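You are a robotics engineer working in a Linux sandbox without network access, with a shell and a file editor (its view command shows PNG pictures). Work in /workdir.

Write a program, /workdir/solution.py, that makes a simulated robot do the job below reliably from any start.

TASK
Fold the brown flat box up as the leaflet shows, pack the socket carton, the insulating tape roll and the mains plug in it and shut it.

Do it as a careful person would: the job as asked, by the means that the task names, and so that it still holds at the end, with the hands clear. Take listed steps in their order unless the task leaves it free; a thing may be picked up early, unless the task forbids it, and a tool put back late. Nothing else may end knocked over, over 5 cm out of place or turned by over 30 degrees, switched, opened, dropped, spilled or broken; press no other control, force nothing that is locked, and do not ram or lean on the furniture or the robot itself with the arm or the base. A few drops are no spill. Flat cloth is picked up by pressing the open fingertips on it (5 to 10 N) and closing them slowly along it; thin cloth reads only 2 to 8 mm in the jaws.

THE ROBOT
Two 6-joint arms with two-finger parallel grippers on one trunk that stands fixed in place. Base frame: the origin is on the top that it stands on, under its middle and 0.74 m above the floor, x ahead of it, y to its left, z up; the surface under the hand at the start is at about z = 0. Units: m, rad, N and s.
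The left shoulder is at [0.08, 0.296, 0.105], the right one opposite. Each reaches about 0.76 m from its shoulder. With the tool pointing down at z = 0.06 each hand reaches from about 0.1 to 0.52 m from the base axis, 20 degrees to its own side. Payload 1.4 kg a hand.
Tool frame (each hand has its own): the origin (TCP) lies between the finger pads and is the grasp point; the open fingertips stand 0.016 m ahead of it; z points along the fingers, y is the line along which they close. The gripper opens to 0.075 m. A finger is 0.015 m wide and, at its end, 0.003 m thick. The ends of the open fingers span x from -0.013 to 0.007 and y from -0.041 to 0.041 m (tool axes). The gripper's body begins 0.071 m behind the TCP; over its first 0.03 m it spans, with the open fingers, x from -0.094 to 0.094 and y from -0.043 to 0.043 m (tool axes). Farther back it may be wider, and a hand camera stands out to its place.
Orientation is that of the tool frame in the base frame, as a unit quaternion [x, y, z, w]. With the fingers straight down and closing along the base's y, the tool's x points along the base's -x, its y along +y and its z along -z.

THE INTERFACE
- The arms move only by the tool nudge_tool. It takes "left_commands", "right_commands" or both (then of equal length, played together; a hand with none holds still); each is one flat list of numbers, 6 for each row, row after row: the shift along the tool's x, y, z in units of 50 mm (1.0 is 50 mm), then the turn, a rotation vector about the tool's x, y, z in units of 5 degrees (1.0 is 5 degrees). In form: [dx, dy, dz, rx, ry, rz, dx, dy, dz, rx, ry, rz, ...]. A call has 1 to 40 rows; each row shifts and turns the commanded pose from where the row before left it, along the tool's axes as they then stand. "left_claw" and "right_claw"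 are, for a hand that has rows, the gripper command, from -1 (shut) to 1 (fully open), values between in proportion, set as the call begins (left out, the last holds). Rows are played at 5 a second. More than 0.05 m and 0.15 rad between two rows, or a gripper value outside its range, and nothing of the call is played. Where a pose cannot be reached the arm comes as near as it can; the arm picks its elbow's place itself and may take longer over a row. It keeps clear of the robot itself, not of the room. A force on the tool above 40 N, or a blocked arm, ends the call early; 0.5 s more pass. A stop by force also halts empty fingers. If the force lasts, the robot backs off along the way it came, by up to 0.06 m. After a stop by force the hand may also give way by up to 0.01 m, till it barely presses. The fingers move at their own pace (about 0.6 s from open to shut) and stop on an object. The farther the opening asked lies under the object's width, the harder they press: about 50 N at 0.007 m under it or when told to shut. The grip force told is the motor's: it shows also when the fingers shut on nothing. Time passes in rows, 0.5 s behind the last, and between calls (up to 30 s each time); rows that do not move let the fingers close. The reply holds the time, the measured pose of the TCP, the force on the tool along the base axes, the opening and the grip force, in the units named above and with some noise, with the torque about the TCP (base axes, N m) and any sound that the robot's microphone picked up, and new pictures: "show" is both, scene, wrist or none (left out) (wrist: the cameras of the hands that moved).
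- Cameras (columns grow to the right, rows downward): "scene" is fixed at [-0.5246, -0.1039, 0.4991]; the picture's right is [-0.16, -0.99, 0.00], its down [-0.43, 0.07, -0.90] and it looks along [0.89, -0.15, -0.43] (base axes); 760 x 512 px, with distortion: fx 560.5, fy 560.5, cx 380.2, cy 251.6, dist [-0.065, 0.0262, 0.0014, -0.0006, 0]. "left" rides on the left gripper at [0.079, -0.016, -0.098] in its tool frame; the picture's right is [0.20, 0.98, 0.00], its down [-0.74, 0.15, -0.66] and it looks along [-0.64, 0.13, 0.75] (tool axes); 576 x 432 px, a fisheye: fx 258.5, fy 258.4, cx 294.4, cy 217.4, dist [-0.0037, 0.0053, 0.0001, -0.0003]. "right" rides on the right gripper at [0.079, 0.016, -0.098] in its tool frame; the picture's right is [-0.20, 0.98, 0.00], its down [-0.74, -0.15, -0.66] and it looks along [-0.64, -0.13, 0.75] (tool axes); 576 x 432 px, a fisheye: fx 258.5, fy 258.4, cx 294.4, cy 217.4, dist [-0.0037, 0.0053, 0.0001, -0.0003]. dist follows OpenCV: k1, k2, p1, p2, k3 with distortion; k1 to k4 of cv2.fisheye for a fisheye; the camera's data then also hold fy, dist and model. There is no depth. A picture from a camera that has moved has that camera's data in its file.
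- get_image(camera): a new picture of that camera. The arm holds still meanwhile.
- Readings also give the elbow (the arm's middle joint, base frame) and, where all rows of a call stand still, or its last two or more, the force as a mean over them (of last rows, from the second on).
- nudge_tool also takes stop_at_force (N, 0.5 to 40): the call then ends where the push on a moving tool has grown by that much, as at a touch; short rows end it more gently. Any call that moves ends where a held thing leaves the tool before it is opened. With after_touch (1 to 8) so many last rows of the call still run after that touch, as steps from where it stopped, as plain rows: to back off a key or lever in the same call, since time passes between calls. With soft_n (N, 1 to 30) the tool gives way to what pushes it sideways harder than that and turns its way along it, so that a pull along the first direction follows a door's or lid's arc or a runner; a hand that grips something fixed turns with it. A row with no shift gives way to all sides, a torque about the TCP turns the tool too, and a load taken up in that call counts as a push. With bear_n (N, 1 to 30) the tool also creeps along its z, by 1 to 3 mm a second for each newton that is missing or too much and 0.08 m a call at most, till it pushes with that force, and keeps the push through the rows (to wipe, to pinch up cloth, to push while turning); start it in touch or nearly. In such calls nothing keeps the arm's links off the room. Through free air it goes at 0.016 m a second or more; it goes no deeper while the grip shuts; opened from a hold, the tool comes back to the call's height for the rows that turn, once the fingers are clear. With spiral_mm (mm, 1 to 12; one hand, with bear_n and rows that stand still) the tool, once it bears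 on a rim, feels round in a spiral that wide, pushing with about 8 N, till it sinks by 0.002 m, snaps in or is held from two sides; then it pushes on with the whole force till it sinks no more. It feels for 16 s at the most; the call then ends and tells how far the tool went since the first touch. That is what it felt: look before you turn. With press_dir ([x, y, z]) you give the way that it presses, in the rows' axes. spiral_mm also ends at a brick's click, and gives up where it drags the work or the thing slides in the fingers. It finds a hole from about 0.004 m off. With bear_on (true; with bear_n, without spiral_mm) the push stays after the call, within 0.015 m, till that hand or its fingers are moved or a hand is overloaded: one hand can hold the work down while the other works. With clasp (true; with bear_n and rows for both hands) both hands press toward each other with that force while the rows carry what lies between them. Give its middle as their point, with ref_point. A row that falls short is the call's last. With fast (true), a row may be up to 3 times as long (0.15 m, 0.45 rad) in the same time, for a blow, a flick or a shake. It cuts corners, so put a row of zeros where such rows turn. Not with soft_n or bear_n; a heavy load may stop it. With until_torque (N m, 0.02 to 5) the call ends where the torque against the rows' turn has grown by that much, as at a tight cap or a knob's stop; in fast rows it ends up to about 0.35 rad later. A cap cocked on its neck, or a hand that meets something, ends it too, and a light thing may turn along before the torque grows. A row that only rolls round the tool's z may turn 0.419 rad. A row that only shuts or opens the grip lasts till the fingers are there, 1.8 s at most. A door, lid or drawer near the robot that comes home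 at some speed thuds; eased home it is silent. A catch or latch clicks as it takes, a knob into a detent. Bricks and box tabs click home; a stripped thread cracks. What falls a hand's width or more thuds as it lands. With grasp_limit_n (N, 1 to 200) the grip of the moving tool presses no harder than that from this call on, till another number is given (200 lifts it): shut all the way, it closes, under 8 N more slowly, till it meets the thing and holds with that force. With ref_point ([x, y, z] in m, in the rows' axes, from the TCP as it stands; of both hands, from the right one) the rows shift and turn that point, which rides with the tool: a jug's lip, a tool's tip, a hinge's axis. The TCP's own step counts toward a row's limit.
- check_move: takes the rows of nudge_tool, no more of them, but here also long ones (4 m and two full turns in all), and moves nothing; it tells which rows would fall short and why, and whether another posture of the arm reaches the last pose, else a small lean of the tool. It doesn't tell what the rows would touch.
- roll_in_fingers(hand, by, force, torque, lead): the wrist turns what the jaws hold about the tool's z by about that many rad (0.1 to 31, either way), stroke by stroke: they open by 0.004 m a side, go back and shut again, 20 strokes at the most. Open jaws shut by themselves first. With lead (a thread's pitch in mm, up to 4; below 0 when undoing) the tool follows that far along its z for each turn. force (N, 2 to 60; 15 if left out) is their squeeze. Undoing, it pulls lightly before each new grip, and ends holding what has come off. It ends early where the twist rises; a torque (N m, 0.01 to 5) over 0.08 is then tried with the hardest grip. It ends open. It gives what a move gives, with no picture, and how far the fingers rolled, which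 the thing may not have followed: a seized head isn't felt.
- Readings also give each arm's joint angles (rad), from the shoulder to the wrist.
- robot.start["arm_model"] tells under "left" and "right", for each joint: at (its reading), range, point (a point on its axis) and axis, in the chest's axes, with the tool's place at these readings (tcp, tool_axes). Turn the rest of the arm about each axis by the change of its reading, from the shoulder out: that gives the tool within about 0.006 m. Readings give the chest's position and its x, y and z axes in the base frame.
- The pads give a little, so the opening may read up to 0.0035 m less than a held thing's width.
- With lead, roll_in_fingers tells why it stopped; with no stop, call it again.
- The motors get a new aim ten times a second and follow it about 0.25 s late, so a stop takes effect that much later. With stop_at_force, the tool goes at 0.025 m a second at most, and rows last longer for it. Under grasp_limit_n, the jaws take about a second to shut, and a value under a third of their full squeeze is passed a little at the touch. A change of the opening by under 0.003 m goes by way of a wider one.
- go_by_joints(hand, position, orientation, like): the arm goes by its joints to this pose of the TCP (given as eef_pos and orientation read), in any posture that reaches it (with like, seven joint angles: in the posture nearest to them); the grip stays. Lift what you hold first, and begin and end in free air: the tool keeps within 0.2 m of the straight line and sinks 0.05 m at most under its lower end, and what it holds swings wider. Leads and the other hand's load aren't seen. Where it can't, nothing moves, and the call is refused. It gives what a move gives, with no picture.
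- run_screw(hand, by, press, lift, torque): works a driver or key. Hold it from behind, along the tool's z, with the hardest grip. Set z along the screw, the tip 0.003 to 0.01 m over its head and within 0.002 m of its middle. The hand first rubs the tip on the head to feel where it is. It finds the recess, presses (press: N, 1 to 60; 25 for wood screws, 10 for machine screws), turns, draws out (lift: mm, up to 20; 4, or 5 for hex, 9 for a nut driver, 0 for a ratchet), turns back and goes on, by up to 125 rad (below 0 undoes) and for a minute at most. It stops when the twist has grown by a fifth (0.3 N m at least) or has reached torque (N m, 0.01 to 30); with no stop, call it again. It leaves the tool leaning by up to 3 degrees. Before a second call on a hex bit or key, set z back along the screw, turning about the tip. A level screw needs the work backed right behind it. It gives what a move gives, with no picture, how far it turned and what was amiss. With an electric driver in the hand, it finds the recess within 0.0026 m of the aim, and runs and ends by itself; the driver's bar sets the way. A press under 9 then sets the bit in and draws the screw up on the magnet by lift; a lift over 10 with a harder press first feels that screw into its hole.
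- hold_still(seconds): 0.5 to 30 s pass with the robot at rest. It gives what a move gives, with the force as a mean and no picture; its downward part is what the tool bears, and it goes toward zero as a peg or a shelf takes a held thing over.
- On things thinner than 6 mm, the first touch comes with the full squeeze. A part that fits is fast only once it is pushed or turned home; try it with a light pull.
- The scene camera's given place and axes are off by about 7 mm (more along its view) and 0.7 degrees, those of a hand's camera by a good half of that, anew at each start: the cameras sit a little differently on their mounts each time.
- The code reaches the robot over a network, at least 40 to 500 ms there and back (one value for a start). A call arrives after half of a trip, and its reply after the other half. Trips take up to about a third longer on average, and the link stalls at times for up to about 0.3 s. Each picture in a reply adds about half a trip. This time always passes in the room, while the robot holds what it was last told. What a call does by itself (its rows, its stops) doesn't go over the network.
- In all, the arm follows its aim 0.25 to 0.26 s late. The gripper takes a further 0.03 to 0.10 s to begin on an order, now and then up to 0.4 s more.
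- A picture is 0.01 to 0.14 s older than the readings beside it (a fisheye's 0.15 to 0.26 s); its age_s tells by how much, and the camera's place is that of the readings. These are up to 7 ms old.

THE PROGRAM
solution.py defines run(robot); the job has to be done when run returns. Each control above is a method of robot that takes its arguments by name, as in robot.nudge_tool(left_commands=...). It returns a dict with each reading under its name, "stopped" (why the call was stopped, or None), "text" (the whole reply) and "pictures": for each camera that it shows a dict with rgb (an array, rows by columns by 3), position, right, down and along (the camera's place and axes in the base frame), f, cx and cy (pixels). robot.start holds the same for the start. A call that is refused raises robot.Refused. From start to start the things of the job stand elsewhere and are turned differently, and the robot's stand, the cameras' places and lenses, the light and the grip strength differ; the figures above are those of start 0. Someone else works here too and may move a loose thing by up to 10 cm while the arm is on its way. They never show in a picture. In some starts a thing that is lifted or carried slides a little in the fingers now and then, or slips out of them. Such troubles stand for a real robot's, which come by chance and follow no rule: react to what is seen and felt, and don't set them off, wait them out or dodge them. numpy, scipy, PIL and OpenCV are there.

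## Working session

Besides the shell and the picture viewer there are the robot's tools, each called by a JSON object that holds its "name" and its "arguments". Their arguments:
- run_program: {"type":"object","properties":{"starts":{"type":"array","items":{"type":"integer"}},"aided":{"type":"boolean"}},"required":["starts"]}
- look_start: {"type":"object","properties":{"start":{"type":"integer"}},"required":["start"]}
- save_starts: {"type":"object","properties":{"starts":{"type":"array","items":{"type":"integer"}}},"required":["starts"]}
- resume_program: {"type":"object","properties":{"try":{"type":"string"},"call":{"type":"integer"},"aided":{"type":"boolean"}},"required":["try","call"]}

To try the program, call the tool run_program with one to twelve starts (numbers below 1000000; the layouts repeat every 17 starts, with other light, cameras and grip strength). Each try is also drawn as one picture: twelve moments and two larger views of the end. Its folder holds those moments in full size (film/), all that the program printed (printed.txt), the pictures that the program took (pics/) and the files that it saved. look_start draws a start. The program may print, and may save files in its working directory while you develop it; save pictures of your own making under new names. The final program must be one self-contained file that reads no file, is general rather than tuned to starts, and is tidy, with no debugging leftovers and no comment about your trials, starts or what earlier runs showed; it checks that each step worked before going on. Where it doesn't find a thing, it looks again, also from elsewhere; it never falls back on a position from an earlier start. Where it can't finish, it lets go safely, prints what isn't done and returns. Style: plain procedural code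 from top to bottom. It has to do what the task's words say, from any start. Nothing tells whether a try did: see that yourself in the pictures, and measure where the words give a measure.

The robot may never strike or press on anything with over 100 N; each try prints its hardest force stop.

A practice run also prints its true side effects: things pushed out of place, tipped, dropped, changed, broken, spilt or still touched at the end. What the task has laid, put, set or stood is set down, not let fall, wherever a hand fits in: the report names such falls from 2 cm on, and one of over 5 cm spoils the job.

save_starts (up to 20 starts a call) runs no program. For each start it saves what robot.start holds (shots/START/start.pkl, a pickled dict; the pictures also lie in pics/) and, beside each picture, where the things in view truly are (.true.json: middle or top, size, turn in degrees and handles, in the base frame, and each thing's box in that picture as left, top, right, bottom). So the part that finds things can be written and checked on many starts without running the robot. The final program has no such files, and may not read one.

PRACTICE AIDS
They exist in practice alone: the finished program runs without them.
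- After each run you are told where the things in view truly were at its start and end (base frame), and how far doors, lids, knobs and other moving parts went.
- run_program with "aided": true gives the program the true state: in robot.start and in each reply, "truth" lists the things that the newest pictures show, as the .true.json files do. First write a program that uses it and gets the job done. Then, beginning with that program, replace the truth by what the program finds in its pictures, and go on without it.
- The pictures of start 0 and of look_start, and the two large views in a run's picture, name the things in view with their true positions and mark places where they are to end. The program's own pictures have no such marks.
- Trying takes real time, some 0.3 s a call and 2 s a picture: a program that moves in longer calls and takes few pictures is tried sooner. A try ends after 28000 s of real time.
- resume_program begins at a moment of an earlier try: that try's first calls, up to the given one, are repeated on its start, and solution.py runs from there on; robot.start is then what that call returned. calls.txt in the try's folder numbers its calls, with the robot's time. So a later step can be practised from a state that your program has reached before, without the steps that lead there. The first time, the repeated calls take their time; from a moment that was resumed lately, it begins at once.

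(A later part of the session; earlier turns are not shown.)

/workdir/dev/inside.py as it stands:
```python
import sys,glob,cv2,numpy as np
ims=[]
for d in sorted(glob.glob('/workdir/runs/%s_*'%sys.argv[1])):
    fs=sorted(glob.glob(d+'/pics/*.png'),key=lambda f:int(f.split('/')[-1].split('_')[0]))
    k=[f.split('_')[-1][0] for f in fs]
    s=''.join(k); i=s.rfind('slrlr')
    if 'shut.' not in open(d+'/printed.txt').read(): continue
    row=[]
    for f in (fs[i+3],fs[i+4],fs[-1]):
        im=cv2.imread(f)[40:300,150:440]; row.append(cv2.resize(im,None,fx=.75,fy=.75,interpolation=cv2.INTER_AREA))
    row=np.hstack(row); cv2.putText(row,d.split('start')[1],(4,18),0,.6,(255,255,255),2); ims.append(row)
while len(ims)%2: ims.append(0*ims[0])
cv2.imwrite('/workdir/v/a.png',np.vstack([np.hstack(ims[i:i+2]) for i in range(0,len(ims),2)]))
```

{"name": "run_program", "arguments": {"starts": [216,217,218,219,220,221,222,223,224,225]}}

```text
start 216: the program ran to its end; ended at 1024 s after 503 calls; force stops 0; side effects: none; picture: runs/116_start216/film.png
truly, at the start (base frame, m): brown flat box middle [0.181, -0.052, 0.002], turned 85.0 degrees; socket carton middle [0.279, -0.362, 0.013], turned 116.0 degrees; brown flat box inside top [0.179, -0.052, 0.003], turned 85.0 degrees; insulating tape roll middle [0.275, 0.14, 0.009], turned -44.0 degrees; mains plug middle [0.126, 0.223, 0.01], turned 163.0 degrees; brown flat box left front ear middle [0.257, -0.174, 0.002], turned to -0.0 degrees (shut 90.0, open 0.0); brown flat box inner wall middle [0.316, -0.065, 0.002], turned to 0.0 degrees (shut 90.0, open 0.0); brown flat box wall top middle [0.291, -0.062, 0.002], turned to -0.0 degrees (shut 90.0, open 0.0); brown flat box left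 side middle [0.17, -0.166, 0.002], turned to 0.0 degrees (shut 90.0, open 0.0); brown flat box right front ear middle [0.278, 0.053, 0.002], turned to -0.0 degrees (shut 90.0, open 0.0); brown flat box front wall middle [0.265, -0.06, 0.002], turned to -0.0 degrees (shut 90.0, open 0.0); brown flat box right side middle [0.192, 0.062, 0.002], turned to 0.0 degrees (shut 90.0, open 0.0); brown flat box left back ear middle [0.087, -0.158, 0.002], turned to 0.0 degrees (shut 90.0, open 0.0); brown flat box right back ear middle [0.108, 0.069, 0.002], turned to 0.0 degrees (shut 90.0, open 0.0); brown flat box back wall middle [0.097, -0.044, 0.002], turned to -0.0 degrees (shut 90.0, open 0.0); brown flat box left lid wing middle [0.006, -0.14, 0.002], turned to 0.0 degrees (shut 90.0, open 0.0)
truly, at the end (base frame, m): brown flat box middle [0.297, -0.114, 0.002], turned 19.0 degrees; brown flat box inside top [0.296, -0.113, 0.003], turned 19.0 degrees; brown flat box wall top middle [0.316, -0.17, 0.047], turned to 83.6 degrees (shut 90.0, open 0.0); brown flat box front wall middle [0.317, -0.173, 0.024], turned to 89.4 degrees (shut 90.0, open 0.0); brown flat box inner wall middle [0.314, -0.166, 0.025], turned to 95.5 degrees (shut 90.0, open 0.0); brown flat box lid flap middle [0.313, -0.162, 0.028], turned to 86.6 degrees (shut 90.0, open 0.0); brown flat box lid middle [0.294, -0.107, 0.046], turned to 92.9 degrees (shut 90.0, open 0.0); brown flat box left lid wing middle [0.212, -0.138, 0.03], turned to 87.7 degrees (shut 90.0, open 0.0); brown flat box left side middle [0.21, -0.144, 0.024], turned to 89.8 degrees (shut 90.0, open 0.0); brown flat box right lid wing middle [0.378, -0.081, 0.03], turned to 87.7 degrees (shut 90.0, open 0.0); brown flat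 box right side middle [0.383, -0.084, 0.024], turned to 89.8 degrees (shut 90.0, open 0.0); brown flat box back wall middle [0.276, -0.055, 0.024], turned to 87.2 degrees (shut 90.0, open 0.0)
truly, parts that move: brown flat box left front ear turns from 90 (shut) to 0 (open) degrees: -0 at the start, -10.8 to 145.1 on the way, 89.6 at the end; brown flat box inner wall turns from 90 (shut) to 0 (open) degrees: 0 at the start, -0.2 to 110.8 on the way, 95.5 at the end; brown flat box wall top turns from 90 (shut) to 0 (open) degrees: -0 at the start, -0 to 102.9 on the way, 83.6 at the end; brown flat box left side turns from 90 (shut) to 0 (open) degrees: 0 at the start, 0 to 139.6 on the way, 89.8 at the end; brown flat box right front ear turns from 90 (shut) to 0 (open) degrees: -0 at the start, -8.1 to 141.1 on the way, 89.6 at the end; brown flat box front wall turns from 90 (shut) to 0 (open) degrees: -0 at the start, -0.1 to 91.4 on the way, 89.4 at the end; brown flat box right side turns from 90 (shut) to 0 (open) degrees: 0 at the start, 0 to 138.3 on the way, 89.8 at the end; brown flat box left back ear turns from 90 (shut) to 0 (open) degrees: 0 at the start, -10.8 to 158 on the way, 89.4 at the end
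The box is folded, packed and shut.

start 217: the program ran to its end; ended at 1020 s after 477 calls; force stops 0; side effects: none; picture: runs/116_start217/film.png
truly, at the start (base frame, m): brown flat box middle [0.319, -0.14, 0.002], turned 98.0 degrees; socket carton middle [0.152, -0.427, 0.013], turned -103.0 degrees; brown flat box inside top [0.318, -0.14, 0.003], turned 98.0 degrees; insulating tape roll middle [0.301, 0.176, 0.009], turned 9.0 degrees; mains plug middle [0.132, 0.037, 0.01], turned 124.0 degrees; brown flat box left front ear middle [0.422, -0.24, 0.002], turned to -0.0 degrees (shut 90.0, open 0.0); brown flat box left side middle [0.336, -0.253, 0.002], turned to 0.0 degrees (shut 90.0, open 0.0); brown flat box left back ear middle [0.253, -0.265, 0.002], turned to 0.0 degrees (shut 90.0, open 0.0); brown flat box front wall middle [0.403, -0.128, 0.002], turned to -0.0 degrees (shut 90.0, open 0.0); brown flat box wall top middle [0.428, -0.124, 0.002], turned to -0.0 degrees (shut 90.0, open 0.0); brown flat box inner wall middle [0.454, -0.12, 0.002], turned to -0.0 degrees (shut 90.0, open 0.0); brown flat box back wall middle [0.236, -0.152, 0.002], turned to -0.0 degrees (shut 90.0, open 0.0); brown flat box left lid wing middle [0.17, -0.266, 0.002], turned to 0.0 degrees (shut 90.0, open 0.0); brown flat box lid middle [0.158, -0.163, 0.002], turned to -0.0 degrees (shut 90.0, open 0.0); brown flat box right front ear middle [0.389, -0.015, 0.002], turned to -0.0 degrees (shut 90.0, open 0.0); brown flat box right side middle [0.303, -0.027, 0.002], turned to 0.0 degrees (shut 90.0, open 0.0)
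truly, at the end (base frame, m): brown flat box middle [0.301, -0.114, 0.002], turned 20.0 degrees; brown flat box inside top [0.3, -0.112, 0.003], turned 20.0 degrees; brown flat box wall top middle [0.321, -0.169, 0.047], turned to 81.5 degrees (shut 90.0, open 0.0); brown flat box front wall middle [0.322, -0.172, 0.024], turned to 89.4 degrees (shut 90.0, open 0.0); brown flat box inner wall middle [0.32, -0.165, 0.025], turned to 97.4 degrees (shut 90.0, open 0.0); brown flat box lid flap middle [0.318, -0.161, 0.028], turned to 86.7 degrees (shut 90.0, open 0.0); brown flat box left lid wing middle [0.217, -0.14, 0.03], turned to 87.7 degrees (shut 90.0, open 0.0); brown flat box lid middle [0.298, -0.107, 0.046], turned to 92.9 degrees (shut 90.0, open 0.0); brown flat box left side middle [0.215, -0.146, 0.024], turned to 89.9 degrees (shut 90.0, open 0.0); brown flat box right lid wing middle [0.382, -0.08, 0.03], turned to 87.7 degrees (shut 90.0, open 0.0); brown flat box right side middle [0.387, -0.082, 0.024], turned to 89.9 degrees (shut 90.0, open 0.0); brown flat box back wall middle [0.279, -0.055, 0.024], turned to 87.2 degrees (shut 90.0, open 0.0)
truly, parts that move: brown flat box left front ear turns from 90 (shut) to 0 (open) degrees: -0 at the start, -11 to 145.9 on the way, 89.6 at the end; brown flat box left side turns from 90 (shut) to 0 (open) degrees: 0 at the start, 0 to 139.7 on the way, 89.9 at the end; brown flat box left back ear turns from 90 (shut) to 0 (open) degrees: 0 at the start, -11 to 157.1 on the way, 89.6 at the end; brown flat box front wall turns from 90 (shut) to 0 (open) degrees: -0 at the start, -0.1 to 91.1 on the way, 89.4 at the end; brown flat box wall top turns from 90 (shut) to 0 (open) degrees: -0 at the start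, -0 to 104.6 on the way, 81.5 at the end; brown flat box inner wall turns from 90 (shut) to 0 (open) degrees: -0 at the start, -0.1 to 110.3 on the way, 97.4 at the end; brown flat box back wall turns from 90 (shut) to 0 (open) degrees: -0 at the start, -0.3 to 90.8 on the way, 87.2 at the end; brown flat box left lid wing turns from 90 (shut) to 0 (open) degrees: 0 at the start, 0 to 155 on the way, 87.7 at the end
The box is folded, packed and shut.

start 218: the program ran to its end; ended at 1039 s after 497 calls; force stops 0; side effects: none; picture: runs/116_start218/film.png
truly, at the start (base frame, m): brown flat box middle [0.207, -0.06, 0.002], turned 110.0 degrees; socket carton middle [0.289, -0.295, 0.013], turned -96.0 degrees; brown flat box inside top [0.206, -0.06, 0.003], turned 110.0 degrees; insulating tape roll middle [0.224, 0.177, 0.009], turned -60.0 degrees; mains plug middle [0.088, 0.125, 0.01], turned -6.0 degrees; brown flat box left front ear middle [0.328, -0.137, 0.002], turned to -0.0 degrees (shut 90.0, open 0.0); brown flat box left side middle [0.246, -0.167, 0.002], turned to 0.0 degrees (shut 90.0, open 0.0); brown flat box left back ear middle [0.167, -0.195, 0.002], turned to 0.0 degrees (shut 90.0, open 0.0); brown flat box right front ear middle [0.25, 0.077, 0.002], turned to -0.0 degrees (shut 90.0, open 0.0); brown flat box wall top middle [0.311, -0.022, 0.002], turned to -0.0 degrees (shut 90.0, open 0.0); brown flat box front wall middle [0.286, -0.031, 0.002], turned to -0.0 degrees (shut 90.0, open 0.0); brown flat box inner wall middle [0.335, -0.014, 0.002], turned to 0.0 degrees (shut 90.0, open 0.0); brown flat box left lid wing middle [0.086, -0.213, 0.002], turned to 0.0 degrees (shut 90.0, open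 0.0); brown flat box right side middle [0.168, 0.048, 0.002], turned to 0.0 degrees (shut 90.0, open 0.0); brown flat box back wall middle [0.128, -0.088, 0.002], turned to -0.0 degrees (shut 90.0, open 0.0); brown flat box lid middle [0.054, -0.115, 0.002], turned to -0.0 degrees (shut 90.0, open 0.0)
truly, at the end (base frame, m): brown flat box middle [0.316, -0.108, 0.002], turned 23.0 degrees; brown flat box inside top [0.316, -0.107, 0.003], turned 23.0 degrees; brown flat box wall top middle [0.339, -0.162, 0.047], turned to 84.0 degrees (shut 90.0, open 0.0); brown flat box front wall middle [0.34, -0.165, 0.024], turned to 89.4 degrees (shut 90.0, open 0.0); brown flat box lid flap middle [0.336, -0.154, 0.029], turned to 86.8 degrees (shut 90.0, open 0.0); brown flat box inner wall middle [0.337, -0.159, 0.025], turned to 95.1 degrees (shut 90.0, open 0.0); brown flat box left lid wing middle [0.234, -0.138, 0.03], turned to 87.6 degrees (shut 90.0, open 0.0); brown flat box left side middle [0.232, -0.144, 0.024], turned to 89.7 degrees (shut 90.0, open 0.0); brown flat box lid middle [0.313, -0.102, 0.047], turned to 92.7 degrees (shut 90.0, open 0.0); brown flat box right lid wing middle [0.395, -0.07, 0.03], turned to 87.6 degrees (shut 90.0, open 0.0); brown flat box right side middle [0.401, -0.073, 0.024], turned to 89.7 degrees (shut 90.0, open 0.0); brown flat box back wall middle [0.292, -0.05, 0.024], turned to 87.1 degrees (shut 90.0, open 0.0)
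truly, parts that move: brown flat box left front ear turns from 90 (shut) to 0 (open) degrees: -0 at the start, -9.4 to 142.1 on the way, 89.6 at the end; brown flat box left side turns from 90 (shut) to 0 (open) degrees: 0 at the start, 0 to 138.9 on the way, 89.7 at the end; brown flat box left back ear turns from 90 (shut) to 0 (open) degrees: 0 at the start, -9.4 to 154.9 on the way, 89.4 at the end; brown flat box right front ear turns from 90 (shut) to 0 (open) degrees: -0 at the start, -8.7 to 142.6 on the way, 89.6 at the end; brown flat box wall top turns from 90 (shut) to 0 (open) degrees: -0 at the start, -0 to 107.5 on the way, 84 at the end; brown flat box front wall turns from 90 (shut) to 0 (open) degrees: -0 at the start, -0.1 to 91 on the way, 89.4 at the end; brown flat box inner wall turns from 90 (shut) to 0 (open) degrees: 0 at the start, -0.3 to 108.5 on the way, 95.1 at the end; brown flat box left lid wing turns from 90 (shut) to 0 (open) degrees: 0 at the start, 0 to 155.3 on the way, 87.6 at the end
The box is folded, packed and shut.

start 219: the program ran to its end; ended at 1037 s after 483 calls; force stops 0; side effects: none; picture: runs/116_start219/film.png
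truly, at the start (base frame, m): brown flat box middle [0.337, -0.258, 0.002], turned 77.0 degrees; socket carton middle [0.132, -0.431, 0.013], turned 152.0 degrees; brown flat box inside top [0.335, -0.258, 0.003], turned 77.0 degrees; insulating tape roll middle [0.397, -0.028, 0.009], turned 105.0 degrees; mains plug middle [0.136, 0.079, 0.01], turned -38.0 degrees; brown flat box front wall middle [0.419, -0.278, 0.002], turned to -0.0 degrees (shut 90.0, open 0.0); brown flat box wall top middle [0.444, -0.284, 0.002], turned to -0.0 degrees (shut 90.0, open 0.0); brown flat box inner wall middle [0.469, -0.29, 0.002], turned to -0.0 degrees (shut 90.0, open 0.0); brown flat box left front ear middle [0.395, -0.389, 0.002], turned to -0.0 degrees (shut 90.0, open 0.0); brown flat box left side middle [0.31, -0.369, 0.002], turned to 0.0 degrees (shut 90.0, open 0.0); brown flat box right front ear middle [0.448, -0.167, 0.002], turned to -0.0 degrees (shut 90.0, open 0.0); brown flat box right side middle [0.363, -0.147, 0.002], turned to 0.0 degrees (shut 90.0, open 0.0); brown flat box back wall middle [0.255, -0.239, 0.002], turned to -0.0 degrees (shut 90.0, open 0.0); brown flat box left back ear middle [0.229, -0.35, 0.002], turned to 0.0 degrees (shut 90.0, open 0.0); brown flat box right back ear middle [0.282, -0.128, 0.002], turned to 0.0 degrees (shut 90.0, open 0.0); brown flat box lid middle [0.178, -0.22, 0.002], turned to -0.0 degrees (shut 90.0, open 0.0)
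truly, at the end (base frame, m): brown flat box middle [0.302, -0.113, 0.002], turned 22.0 degrees; brown flat box wall top middle [0.323, -0.167, 0.047], turned to 81.9 degrees (shut 90.0, open 0.0); brown flat box front wall middle [0.325, -0.17, 0.024], turned to 89.4 degrees (shut 90.0, open 0.0); brown flat box inner wall middle [0.322, -0.163, 0.025], turned to 97.1 degrees (shut 90.0, open 0.0); brown flat box lid flap middle [0.32, -0.159, 0.028], turned to 86.7 degrees (shut 90.0, open 0.0); brown flat box left lid wing middle [0.219, -0.141, 0.03], turned to 87.7 degrees (shut 90.0, open 0.0); brown flat box left side middle [0.217, -0.147, 0.024], turned to 89.9 degrees (shut 90.0, open 0.0); brown flat box lid middle [0.299, -0.106, 0.046], turned to 92.9 degrees (shut 90.0, open 0.0); brown flat box right lid wing middle [0.381, -0.076, 0.03], turned to 87.7 degrees (shut 90.0, open 0.0); brown flat box right side middle [0.387, -0.078, 0.024], turned to 89.9 degrees (shut 90.0, open 0.0); brown flat box back wall middle [0.278, -0.054, 0.024], turned to 87.2 degrees (shut 90.0, open 0.0); brown flat box right back ear middle [0.341, -0.034, 0.024], turned to 89.4 degrees (shut 90.0, open 0.0); leaflet middle [-0.143, -0.336, 0.133], turned 85.0 degrees
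truly, parts that move: brown flat box front wall turns from 90 (shut) to 0 (open) degrees: -0 at the start, -0.1 to 90.7 on the way, 89.4 at the end; brown flat box wall top turns from 90 (shut) to 0 (open) degrees: -0 at the start, -0 to 106.9 on the way, 81.9 at the end; brown flat box inner wall turns from 90 (shut) to 0 (open) degrees: -0 at the start, -0.3 to 109.8 on the way, 97.1 at the end; brown flat box left front ear turns from 90 (shut) to 0 (open) degrees: -0 at the start, -8.2 to 143.2 on the way, 89.6 at the end; brown flat box left side turns from 90 (shut) to 0 (open) degrees: 0 at the start, 0 to 138.4 on the way, 89.9 at the end; brown flat box right front ear turns from 90 (shut) to 0 (open) degrees: -0 at the start, -10.8 to 145.2 on the way, 89.6 at the end; brown flat box right side turns from 90 (shut) to 0 (open) degrees: 0 at the start, 0 to 139.6 on the way, 89.9 at the end; brown flat box back wall turns from 90 (shut) to 0 (open) degrees: -0 at the start, -0.3 to 90.8 on the way, 87.2 at the end
The box is folded, packed and shut.

start 220: the program ran to its end; ended at 1073 s after 468 calls; force stops 0; side effects: none; picture: runs/116_start220/film.png
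truly, at the start (base frame, m): brown flat box middle [0.221, 0.243, 0.002], turned 66.0 degrees; socket carton middle [0.254, 0.011, 0.013], turned -166.0 degrees; brown flat box inside top [0.219, 0.244, 0.003], turned 66.0 degrees; insulating tape roll middle [0.204, 0.557, 0.009], turned 116.0 degrees; mains plug middle [0.046, 0.576, 0.01], turned 100.0 degrees; brown flat box right front ear middle [0.346, 0.313, 0.002], turned to -0.0 degrees (shut 90.0, open 0.0); brown flat box inner wall middle [0.345, 0.189, 0.002], turned to -0.0 degrees (shut 90.0, open 0.0); brown flat box wall top middle [0.322, 0.199, 0.002], turned to -0.0 degrees (shut 90.0, open 0.0); brown flat box front wall middle [0.298, 0.209, 0.002], turned to -0.0 degrees (shut 90.0, open 0.0); brown flat box right side middle [0.266, 0.348, 0.002], turned to 0.0 degrees (shut 90.0, open 0.0); brown flat box right back ear middle [0.189, 0.381, 0.002], turned to 0.0 degrees (shut 90.0, open 0.0); brown flat box left front ear middle [0.255, 0.104, 0.002], turned to -0.0 degrees (shut 90.0, open 0.0); brown flat box back wall middle [0.143, 0.277, 0.002], turned to -0.0 degrees (shut 90.0, open 0.0); brown flat box left side middle [0.175, 0.138, 0.002], turned to 0.0 degrees (shut 90.0, open 0.0); brown flat box right lid wing middle [0.11, 0.404, 0.002], turned to 0.0 degrees (shut 90.0, open 0.0); brown flat box left back ear middle [0.099, 0.172, 0.002], turned to 0.0 degrees (shut 90.0, open 0.0)
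truly, at the end (base frame, m): brown flat box middle [0.311, -0.115, 0.002], turned 21.0 degrees; brown flat box inside top [0.31, -0.114, 0.003], turned 21.0 degrees; brown flat box wall top middle [0.331, -0.17, 0.047], turned to 81.5 degrees (shut 90.0, open 0.0); brown flat box front wall middle [0.333, -0.173, 0.024], turned to 89.4 degrees (shut 90.0, open 0.0); brown flat box inner wall middle [0.33, -0.166, 0.025], turned to 97.5 degrees (shut 90.0, open 0.0); brown flat box lid flap middle [0.328, -0.162, 0.027], turned to 86.3 degrees (shut 90.0, open 0.0); brown flat box left lid wing middle [0.227, -0.142, 0.03], turned to 87.7 degrees (shut 90.0, open 0.0); brown flat box left side middle [0.225, -0.147, 0.024], turned to 89.9 degrees (shut 90.0, open 0.0); brown flat box lid middle [0.308, -0.109, 0.046], turned to 93.2 degrees (shut 90.0, open 0.0); brown flat box right lid wing middle [0.391, -0.08, 0.03], turned to 87.7 degrees (shut 90.0, open 0.0); brown flat box right side middle [0.397, -0.083, 0.024], turned to 89.9 degrees (shut 90.0, open 0.0); brown flat box back wall middle [0.289, -0.057, 0.024], turned to 87.2 degrees (shut 90.0, open 0.0)
truly, parts that move: brown flat box right front ear turns from 90 (shut) to 0 (open) degrees: -0 at the start, -12.1 to 140.9 on the way, 89.6 at the end; brown flat box inner wall turns from 90 (shut) to 0 (open) degrees: -0 at the start, -0.1 to 108.2 on the way, 97.5 at the end; brown flat box wall top turns from 90 (shut) to 0 (open) degrees: -0 at the start, -0 to 103 on the way, 81.5 at the end; brown flat box front wall turns from 90 (shut) to 0 (open) degrees: -0 at the start, -0.1 to 90.6 on the way, 89.4 at the end; brown flat box right side turns from 90 (shut) to 0 (open) degrees: 0 at the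 start, 0 to 140.2 on the way, 89.9 at the end; brown flat box right back ear turns from 90 (shut) to 0 (open) degrees: 0 at the start, -12.1 to 154.4 on the way, 91.8 at the end; brown flat box left front ear turns from 90 (shut) to 0 (open) degrees: -0 at the start, -9.8 to 147.6 on the way, 89.6 at the end; brown flat box back wall turns from 90 (shut) to 0 (open) degrees: -0 at the start, -0.3 to 90.8 on the way, 87.2 at the end
The box is folded, packed and shut.

start 221: the program ran to its end; ended at 1358 s after 568 calls; force stops 0; side effects: none; picture: runs/116_start221/film.png
truly, at the start (base frame, m): brown flat box middle [0.294, -0.321, 0.002], turned -137.0 degrees; socket carton middle [0.055, -0.102, 0.013], turned 111.0 degrees; brown flat box inside top [0.295, -0.322, 0.003], turned -137.0 degrees; insulating tape roll middle [0.526, -0.588, 0.009], turned 90.0 degrees; mains plug middle [0.586, -0.346, 0.01], turned 153.0 degrees; brown flat box left back ear middle [0.435, -0.304, 0.002], turned to 0.0 degrees (shut 90.0, open 0.0); brown flat box left side middle [0.378, -0.243, 0.002], turned to 0.0 degrees (shut 90.0, open 0.0); brown flat box back wall middle [0.352, -0.382, 0.002], turned to -0.0 degrees (shut 90.0, open 0.0); brown flat box left lid wing middle [0.483, -0.372, 0.002], turned to 0.0 degrees (shut 90.0, open 0.0); brown flat box left front ear middle [0.319, -0.18, 0.002], turned to -0.0 degrees (shut 90.0, open 0.0); brown flat box lid middle [0.405, -0.44, 0.002], turned to -0.0 degrees (shut 90.0, open 0.0); brown flat box front wall middle [0.237, -0.259, 0.002], turned to -0.0 degrees (shut 90.0, open 0.0); brown flat box wall top middle [0.219, -0.24, 0.002], turned to -0.0 degrees (shut 90.0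, open 0.0); brown flat box lid flap middle [0.456, -0.495, 0.002], turned to 0.0 degrees (shut 90.0, open 0.0); brown flat box right back ear middle [0.268, -0.46, 0.002], turned to 0.0 degrees (shut 90.0, open 0.0); brown flat box inner wall middle [0.202, -0.221, 0.002], turned to 0.0 degrees (shut 90.0, open 0.0)
truly, at the end (base frame, m): brown flat box middle [0.313, -0.11, 0.002], turned 22.0 degrees; brown flat box wall top middle [0.334, -0.165, 0.047], turned to 81.6 degrees (shut 90.0, open 0.0); brown flat box front wall middle [0.335, -0.168, 0.024], turned to 89.4 degrees (shut 90.0, open 0.0); brown flat box inner wall middle [0.333, -0.161, 0.025], turned to 97.4 degrees (shut 90.0, open 0.0); brown flat box lid flap middle [0.331, -0.157, 0.027], turned to 86.3 degrees (shut 90.0, open 0.0); brown flat box lid middle [0.31, -0.103, 0.046], turned to 93.3 degrees (shut 90.0, open 0.0); brown flat box left lid wing middle [0.229, -0.138, 0.029], turned to 87.7 degrees (shut 90.0, open 0.0); brown flat box left side middle [0.227, -0.144, 0.024], turned to 89.8 degrees (shut 90.0, open 0.0); brown flat box right side middle [0.398, -0.076, 0.024], turned to 89.8 degrees (shut 90.0, open 0.0); brown flat box back wall middle [0.29, -0.052, 0.024], turned to 87.2 degrees (shut 90.0, open 0.0); leaflet middle [0.637, -0.131, 0.133], turned -56.0 degrees
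truly, parts that move: brown flat box left back ear turns from 90 (shut) to 0 (open) degrees: 0 at the start, -11 to 154.4 on the way, 89.4 at the end; brown flat box left side turns from 90 (shut) to 0 (open) degrees: 0 at the start, 0 to 139.7 on the way, 89.8 at the end; brown flat box back wall turns from 90 (shut) to 0 (open) degrees: -0 at the start, -10.7 to 90.8 on the way, 87.2 at the end; brown flat box left lid wing turns from 90 (shut) to 0 (open) degrees: 0 at the start, -0.3 to 154.7 on the way, 87.7 at the end; brown flat box left front ear turns from 90 (shut) to 0 (open) degrees: -0 at the start, -11.1 to 137.9 on the way, 89.6 at the end; brown flat box lid turns from 90 (shut) to 0 (open) degrees: -0 at the start, -5.2 to 93.3 on the way, 93.3 at the end; brown flat box front wall turns from 90 (shut) to 0 (open) degrees: -0 at the start, -0.1 to 91.6 on the way, 89.4 at the end; brown flat box wall top turns from 90 (shut) to 0 (open) degrees: -0 at the start, -0 to 107.2 on the way, 81.6 at the end
The box is folded, packed and shut.

start 222: the program ran to its end; ended at 997 s after 481 calls; force stops 0; side effects: none; picture: runs/116_start222/film.png
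truly, at the start (base frame, m): brown flat box middle [0.314, -0.151, 0.002], turned 103.0 degrees; socket carton middle [0.248, -0.394, 0.013], turned 76.0 degrees; brown flat box inside top [0.313, -0.151, 0.003], turned 103.0 degrees; insulating tape roll middle [0.269, 0.059, 0.009], turned -28.0 degrees; mains plug middle [0.172, 0.09, 0.01], turned -50.0 degrees; brown flat box left front ear middle [0.425, -0.242, 0.002], turned to -0.0 degrees (shut 90.0, open 0.0); brown flat box left side middle [0.341, -0.262, 0.002], turned to 0.0 degrees (shut 90.0, open 0.0); brown flat box left back ear middle [0.259, -0.281, 0.002], turned to 0.0 degrees (shut 90.0, open 0.0); brown flat box front wall middle [0.396, -0.131, 0.002], turned to -0.0 degrees (shut 90.0, open 0.0); brown flat box wall top middle [0.421, -0.125, 0.002], turned to -0.0 degrees (shut 90.0, open 0.0); brown flat box inner wall middle [0.446, -0.12, 0.002], turned to -0.0 degrees (shut 90.0, open 0.0); brown flat box back wall middle [0.232, -0.17, 0.002], turned to -0.0 degrees (shut 90.0, open 0.0); brown flat box left lid wing middle [0.177, -0.29, 0.002], turned to 0.0 degrees (shut 90.0, open 0.0); brown flat box lid middle [0.155, -0.189, 0.002], turned to -0.0 degrees (shut 90.0, open 0.0); brown flat box right front ear middle [0.372, -0.02, 0.002], turned to -0.0 degrees (shut 90.0, open 0.0); brown flat box right side middle [0.288, -0.04, 0.002], turned to 0.0 degrees (shut 90.0, open 0.0)
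truly, at the end (base frame, m): brown flat box middle [0.296, -0.11, 0.002], turned 22.0 degrees; brown flat box inside top [0.296, -0.109, 0.003], turned 22.0 degrees; brown flat box wall top middle [0.318, -0.165, 0.047], turned to 84.6 degrees (shut 90.0, open 0.0); brown flat box front wall middle [0.319, -0.168, 0.024], turned to 89.4 degrees (shut 90.0, open 0.0); brown flat box inner wall middle [0.317, -0.161, 0.025], turned to 94.4 degrees (shut 90.0, open 0.0); brown flat box lid flap middle [0.315, -0.157, 0.028], turned to 86.4 degrees (shut 90.0, open 0.0); brown flat box left lid wing middle [0.213, -0.139, 0.03], turned to 87.7 degrees (shut 90.0, open 0.0); brown flat box left side middle [0.211, -0.145, 0.024], turned to 89.9 degrees (shut 90.0, open 0.0); brown flat box lid middle [0.294, -0.104, 0.046], turned to 93.2 degrees (shut 90.0, open 0.0); brown flat box right lid wing middle [0.376, -0.073, 0.03], turned to 87.7 degrees (shut 90.0, open 0.0); brown flat box right side middle [0.381, -0.076, 0.024], turned to 89.9 degrees (shut 90.0, open 0.0); brown flat box back wall middle [0.273, -0.052, 0.024], turned to 87.2 degrees (shut 90.0, open 0.0)
truly, parts that move: brown flat box left front ear turns from 90 (shut) to 0 (open) degrees: -0 at the start, -10.2 to 144.8 on the way, 89.6 at the end; brown flat box left side turns from 90 (shut) to 0 (open) degrees: 0 at the start, 0 to 139.3 on the way, 89.9 at the end; brown flat box left back ear turns from 90 (shut) to 0 (open) degrees: 0 at the start, -10.2 to 154.7 on the way, 89.4 at the end; brown flat box front wall turns from 90 (shut) to 0 (open) degrees: -0 at the start, -0.1 to 90.8 on the way, 89.4 at the end; brown flat box wall top turns from 90 (shut) to 0 (open) degrees: -0 at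 the start, -0 to 106.7 on the way, 84.6 at the end; brown flat box inner wall turns from 90 (shut) to 0 (open) degrees: -0 at the start, -0.3 to 109.6 on the way, 94.4 at the end; brown flat box back wall turns from 90 (shut) to 0 (open) degrees: -0 at the start, -0.3 to 90.8 on the way, 87.2 at the end; brown flat box left lid wing turns from 90 (shut) to 0 (open) degrees: 0 at the start, 0 to 155.4 on the way, 87.7 at the end
The box is folded, packed and shut.

start 223: the program ran to its end; ended at 1019 s after 496 calls; force stops 0; side effects: none; picture: runs/116_start223/film.png
truly, at the start (base frame, m): brown flat box middle [0.275, -0.038, 0.002], turned 93.0 degrees; socket carton middle [0.197, -0.431, 0.013], turned -90.0 degrees; brown flat box inside top [0.273, -0.038, 0.003], turned 93.0 degrees; insulating tape roll middle [0.09, 0.14, 0.009], turned -172.0 degrees; mains plug middle [0.232, 0.222, 0.01], turned 81.0 degrees; brown flat box left front ear middle [0.367, -0.147, 0.002], turned to -0.0 degrees (shut 90.0, open 0.0); brown flat box left side middle [0.28, -0.152, 0.002], turned to 0.0 degrees (shut 90.0, open 0.0); brown flat box right front ear middle [0.356, 0.081, 0.002], turned to -0.0 degrees (shut 90.0, open 0.0); brown flat box left back ear middle [0.197, -0.155, 0.002], turned to 0.0 degrees (shut 90.0, open 0.0); brown flat box right side middle [0.269, 0.076, 0.002], turned to 0.0 degrees (shut 90.0, open 0.0); brown flat box wall top middle [0.385, -0.032, 0.002], turned to -0.0 degrees (shut 90.0, open 0.0); brown flat box inner wall middle [0.41, -0.031, 0.002], turned to -0.0 degrees (shut 90.0, open 0.0); brown flat box front wall middle [0.359, -0.033, 0.002], turned to -0.0 degrees (shut 90.0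, open 0.0); brown flat box right back ear middle [0.186, 0.072, 0.002], turned to 0.0 degrees (shut 90.0, open 0.0); brown flat box left lid wing middle [0.114, -0.149, 0.002], turned to 0.0 degrees (shut 90.0, open 0.0); brown flat box back wall middle [0.191, -0.042, 0.002], turned to -0.0 degrees (shut 90.0, open 0.0)
truly, at the end (base frame, m): brown flat box middle [0.309, -0.115, 0.002], turned 20.0 degrees; brown flat box inside top [0.308, -0.114, 0.003], turned 20.0 degrees; brown flat box wall top middle [0.329, -0.17, 0.047], turned to 83.2 degrees (shut 90.0, open 0.0); brown flat box front wall middle [0.33, -0.173, 0.024], turned to 89.4 degrees (shut 90.0, open 0.0); brown flat box inner wall middle [0.328, -0.166, 0.025], turned to 95.8 degrees (shut 90.0, open 0.0); brown flat box lid flap middle [0.326, -0.162, 0.028], turned to 86.5 degrees (shut 90.0, open 0.0); brown flat box left lid wing middle [0.225, -0.142, 0.03], turned to 87.7 degrees (shut 90.0, open 0.0); brown flat box lid middle [0.306, -0.108, 0.046], turned to 93.0 degrees (shut 90.0, open 0.0); brown flat box left side middle [0.223, -0.147, 0.024], turned to 89.9 degrees (shut 90.0, open 0.0); brown flat box right side middle [0.394, -0.083, 0.024], turned to 89.9 degrees (shut 90.0, open 0.0); brown flat box back wall middle [0.287, -0.056, 0.024], turned to 87.2 degrees (shut 90.0, open 0.0)
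truly, parts that move: brown flat box left front ear turns from 90 (shut) to 0 (open) degrees: -0 at the start, -6.4 to 149.1 on the way, 89.6 at the end; brown flat box left side turns from 90 (shut) to 0 (open) degrees: 0 at the start, 0 to 137.5 on the way, 89.9 at the end; brown flat box right front ear turns from 90 (shut) to 0 (open) degrees: -0 at the start, -6.1 to 140.7 on the way, 89.6 at the end; brown flat box left back ear turns from 90 (shut) to 0 (open) degrees: 0 at the start, -6.4 to 157.6 on the way, 89.4 at the end; brown flat box right side turns from 90 (shut) to 0 (open) degrees: 0 at the start, 0 to 137.4 on the way, 89.9 at the end; brown flat box wall top turns from 90 (shut) to 0 (open) degrees: -0 at the start, -0 to 107.2 on the way, 83.2 at the end; brown flat box inner wall turns from 90 (shut) to 0 (open) degrees: -0 at the start, -0.4 to 107.5 on the way, 95.8 at the end; brown flat box front wall turns from 90 (shut) to 0 (open) degrees: -0 at the start, -0.1 to 91.7 on the way, 89.4 at the end
The box is folded, packed and shut.

start 224: the program ran to its end; ended at 1017 s after 460 calls; force stops 0; side effects: none; picture: runs/116_start224/film.png
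truly, at the start (base frame, m): brown flat box middle [0.225, 0.318, 0.002], turned 107.0 degrees; socket carton middle [0.234, 0.068, 0.013], turned -99.0 degrees; brown flat box inside top [0.223, 0.318, 0.003], turned 107.0 degrees; insulating tape roll middle [0.105, 0.489, 0.009], turned 98.0 degrees; mains plug middle [-0.012, 0.482, 0.01], turned 174.0 degrees; brown flat box inner wall middle [0.354, 0.359, 0.002], turned to -0.0 degrees (shut 90.0, open 0.0); brown flat box left front ear middle [0.342, 0.236, 0.002], turned to -0.0 degrees (shut 90.0, open 0.0); brown flat box wall top middle [0.33, 0.351, 0.002], turned to -0.0 degrees (shut 90.0, open 0.0); brown flat box front wall middle [0.305, 0.344, 0.002], turned to -0.0 degrees (shut 90.0, open 0.0); brown flat box left side middle [0.259, 0.209, 0.002], turned to 0.0 degrees (shut 90.0, open 0.0); brown flat box right front ear middle [0.273, 0.453, 0.002], turned to -0.0 degrees (shut 90.0, open 0.0); brown flat box right side middle [0.19, 0.427, 0.002], turned to 0.0 degrees (shut 90.0, open 0.0); brown flat box left back ear middle [0.179, 0.184, 0.002], turned to 0.0 degrees (shut 90.0, open 0.0); brown flat box back wall middle [0.144, 0.293, 0.002], turned to -0.0 degrees (shut 90.0, open 0.0); brown flat box left lid wing middle [0.098, 0.17, 0.002], turned to 0.0 degrees (shut 90.0, open 0.0); brown flat box lid middle [0.069, 0.269, 0.002], turned to -0.0 degrees (shut 90.0, open 0.0)
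truly, at the end (base frame, m): brown flat box middle [0.308, -0.113, 0.002], turned 20.0 degrees; socket carton middle [0.256, -0.135, 0.016], turned 111.0 degrees; brown flat box wall top middle [0.329, -0.168, 0.047], turned to 81.3 degrees (shut 90.0, open 0.0); brown flat box front wall middle [0.33, -0.171, 0.024], turned to 89.4 degrees (shut 90.0, open 0.0); brown flat box inner wall middle [0.327, -0.164, 0.025], turned to 97.7 degrees (shut 90.0, open 0.0); brown flat box lid flap middle [0.326, -0.16, 0.028], turned to 86.7 degrees (shut 90.0, open 0.0); brown flat box left lid wing middle [0.225, -0.139, 0.03], turned to 87.7 degrees (shut 90.0, open 0.0); brown flat box left side middle [0.222, -0.145, 0.024], turned to 89.9 degrees (shut 90.0, open 0.0); brown flat box lid middle [0.306, -0.106, 0.047], turned to 92.8 degrees (shut 90.0, open 0.0); brown flat box right side middle [0.394, -0.081, 0.024], turned to 89.9 degrees (shut 90.0, open 0.0); brown flat box back wall middle [0.287, -0.054, 0.024], turned to 87.2 degrees (shut 90.0, open 0.0)
truly, parts that move: brown flat box inner wall turns from 90 (shut) to 0 (open) degrees: -0 at the start, -0.2 to 110.9 on the way, 97.7 at the end; brown flat box left front ear turns from 90 (shut) to 0 (open) degrees: -0 at the start, -5.9 to 145.8 on the way, 89.6 at the end; brown flat box wall top turns from 90 (shut) to 0 (open) degrees: -0 at the start, -0 to 105.1 on the way, 81.3 at the end; brown flat box front wall turns from 90 (shut) to 0 (open) degrees: -0 at the start, -0.1 to 90.7 on the way, 89.4 at the end; brown flat box left side turns from 90 (shut) to 0 (open) degrees: 0 at the start, 0 to 137.3 on the way, 89.9 at the end; brown flat box right front ear turns from 90 (shut) to 0 (open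) degrees: -0 at the start, -13 to 143.4 on the way, 89.6 at the end; brown flat box right side turns from 90 (shut) to 0 (open) degrees: 0 at the start, 0 to 140.7 on the way, 89.9 at the end; brown flat box left back ear turns from 90 (shut) to 0 (open) degrees: 0 at the start, -5.9 to 157.9 on the way, 89.4 at the end
The box is folded, packed and shut.

start 225: the program ran to its end; ended at 1144 s after 489 calls; force stops 0; side effects: none; picture: runs/116_start225/film.png
truly, at the start (base frame, m): brown flat box middle [0.195, -0.051, 0.002], turned 129.0 degrees; socket carton middle [0.341, -0.213, 0.013], turned 111.0 degrees; brown flat box inside top [0.194, -0.052, 0.003], turned 129.0 degrees; insulating tape roll middle [0.355, 0.204, 0.009], turned 146.0 degrees; mains plug middle [0.14, 0.195, 0.01], turned -164.0 degrees; brown flat box left side middle [0.266, -0.14, 0.002], turned to 0.0 degrees (shut 90.0, open 0.0); brown flat box left front ear middle [0.334, -0.086, 0.002], turned to -0.0 degrees (shut 90.0, open 0.0); brown flat box left back ear middle [0.201, -0.192, 0.002], turned to 0.0 degrees (shut 90.0, open 0.0); brown flat box left lid wing middle [0.13, -0.235, 0.002], turned to 0.0 degrees (shut 90.0, open 0.0); brown flat box inner wall middle [0.301, 0.034, 0.002], turned to 0.0 degrees (shut 90.0, open 0.0); brown flat box right front ear middle [0.191, 0.092, 0.002], turned to -0.0 degrees (shut 90.0, open 0.0); brown flat box wall top middle [0.281, 0.018, 0.002], turned to -0.0 degrees (shut 90.0, open 0.0); brown flat box front wall middle [0.261, 0.002, 0.002], turned to -0.0 degrees (shut 90.0, open 0.0); brown flat box back wall middle [0.129, -0.103, 0.002], turned to -0.0 degrees (shut 90.0, open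 0.0); brown flat box lid middle [0.067, -0.153, 0.002], turned to -0.0 degrees (shut 90.0, open 0.0); brown flat box right side middle [0.124, 0.038, 0.002], turned to 0.0 degrees (shut 90.0, open 0.0)
truly, at the end (base frame, m): brown flat box middle [0.304, -0.114, 0.002], turned 21.0 degrees; brown flat box inside top [0.304, -0.113, 0.003], turned 21.0 degrees; brown flat box wall top middle [0.326, -0.169, 0.047], turned to 82.5 degrees (shut 90.0, open 0.0); brown flat box front wall middle [0.327, -0.172, 0.024], turned to 89.4 degrees (shut 90.0, open 0.0); brown flat box inner wall middle [0.324, -0.165, 0.025], turned to 96.5 degrees (shut 90.0, open 0.0); brown flat box lid flap middle [0.323, -0.161, 0.027], turned to 86.3 degrees (shut 90.0, open 0.0); brown flat box left lid wing middle [0.221, -0.142, 0.029], turned to 87.7 degrees (shut 90.0, open 0.0); brown flat box lid middle [0.302, -0.108, 0.046], turned to 93.3 degrees (shut 90.0, open 0.0); brown flat box left side middle [0.219, -0.148, 0.024], turned to 89.9 degrees (shut 90.0, open 0.0); brown flat box right lid wing middle [0.384, -0.078, 0.029], turned to 87.7 degrees (shut 90.0, open 0.0); brown flat box right side middle [0.39, -0.081, 0.024], turned to 89.9 degrees (shut 90.0, open 0.0); brown flat box back wall middle [0.281, -0.056, 0.024], turned to 87.2 degrees (shut 90.0, open 0.0)
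truly, parts that move: brown flat box left side turns from 90 (shut) to 0 (open) degrees: 0 at the start, 0 to 138.7 on the way, 89.9 at the end; brown flat box left front ear turns from 90 (shut) to 0 (open) degrees: -0 at the start, -8.9 to 142.2 on the way, 89.6 at the end; brown flat box left back ear turns from 90 (shut) to 0 (open) degrees: 0 at the start, -8.9 to 155.4 on the way, 89.4 at the end; brown flat box left lid wing turns from 90 (shut) to 0 (open) degrees: 0 at the start, -0.4 to 154.8 on the way, 87.7 at the end; brown flat box inner wall turns from 90 (shut) to 0 (open) degrees: 0 at the start, -0.1 to 108.9 on the way, 96.5 at the end; brown flat box right front ear turns from 90 (shut) to 0 (open) degrees: -0 at the start, -12.2 to 145.8 on the way, 89.6 at the end; brown flat box wall top turns from 90 (shut) to 0 (open) degrees: -0 at the start, -0 to 104.4 on the way, 82.5 at the end; brown flat box front wall turns from 90 (shut) to 0 (open) degrees: -0 at the start, -0.1 to 90.6 on the way, 89.4 at the end
The box is folded, packed and shut.
```

```bash
cd /workdir && python3 dev/inside.py 116; for d in runs/116_* runs/112_start136; do echo $(basename $d) $(ls $d/pics/*.png | sed -E 's/.*\/([0-9]+)_(.).*/\2/' | tr -d '\n' | sed 's/slr/./g'); done; cat runs/116_*/calls.txt | awk '{$1="";$2="";print}' | sort | uniq -c | sort -rn | head
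```

```text
116_start216 lrs.llllllllrrrrrrrr.rrllllll..llllllllrrrrrrrrr............lrrr.lrll.lrll.lr...
116_start217 lrs.lllllllllrrrrrrrrr.llll..llllllllrrrrrrrrr............lrrr.lrll.lrll.lr...
116_start218 lrs.lllllllrrrrrrrr.rrrrllll...lllllllrrrrrrrrr............lrrr.lrll.lrll.lr...
116_start219 lrs.llllllrrrrrrrr.llllll...llllllllrrrrrrrrr............lrrr.lrll.lrll.lr...
116_start220 lrs.llllllrrrrr.rr....llllllllrrrrrrrrr............lrrr.lrll.lrll.lr...
116_start221 lrs.llllllrrrrrrrrr.ll......llllllllrrrrrrrr..................lrll..lrrr.lrrr.lrrr.lr...
116_start222 lrs.llllllllrrrrrrrrr.llll...llllllllrrrrrrrrr............lrrr.lrll.lrll.lr...
116_start223 lrs.lllllllllrrrrrrrrr.llll..llllllllrrrrrrrrr............lrrr.lrll.lrll.lrll.lr...
116_start224 lrs.lllllrrr.rr....llllllllrrrrrrrrr............lrrr.lrll.lrll.lr...
116_start225 lrs.lllllllrrrrrrrrr.rrllll...lllllllrrrrrrrrr............lrrr.lrll.lrll.lr...
112_start136 lrs.llllllrrrrrrrr.ll.....lllllllrrrrrrrrr.............lrll.lrrr.lrrr.lr...
   3389   s nudge_tool
   1232   s get_image
    158   s hold_still
    105   s check_move
     38   s go_by_joints
```

View /workdir/v/a.png

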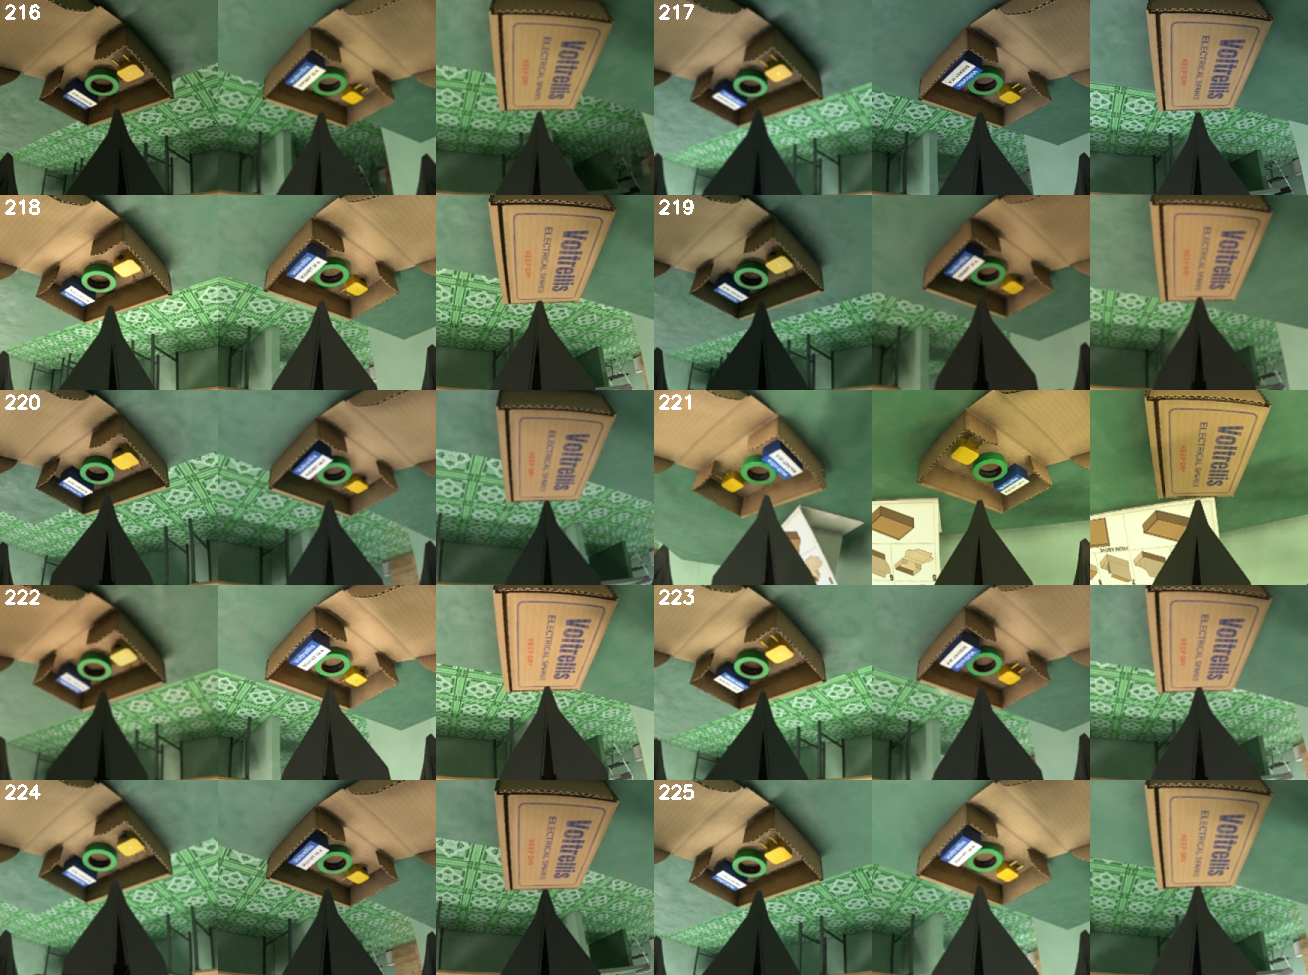

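View /workdir/runs/116_start221/film.png

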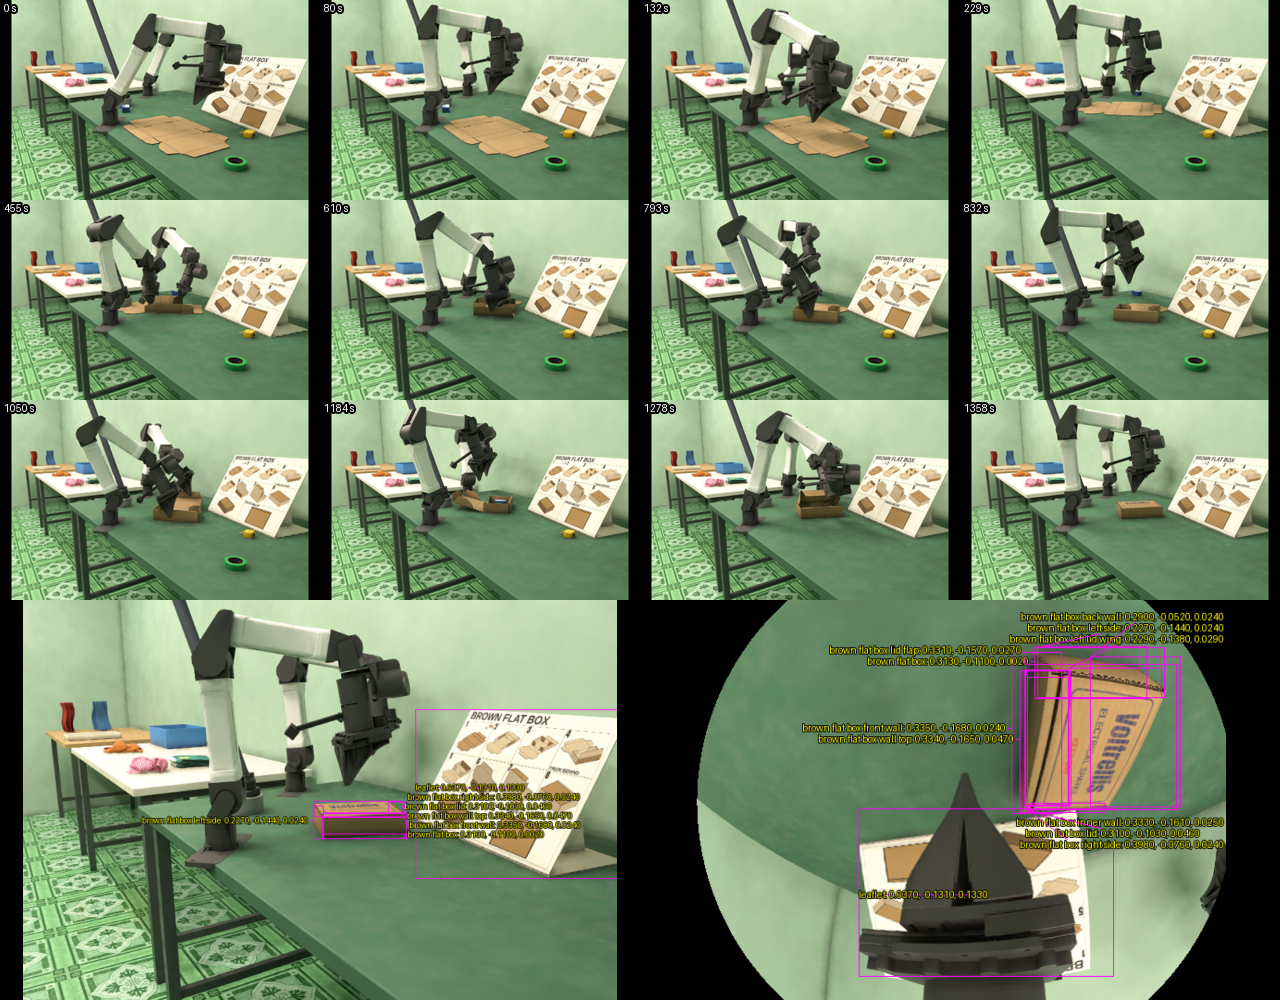

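```bash
cd /workdir && ./mk dev/e3.py
```

```text
(no output)
```

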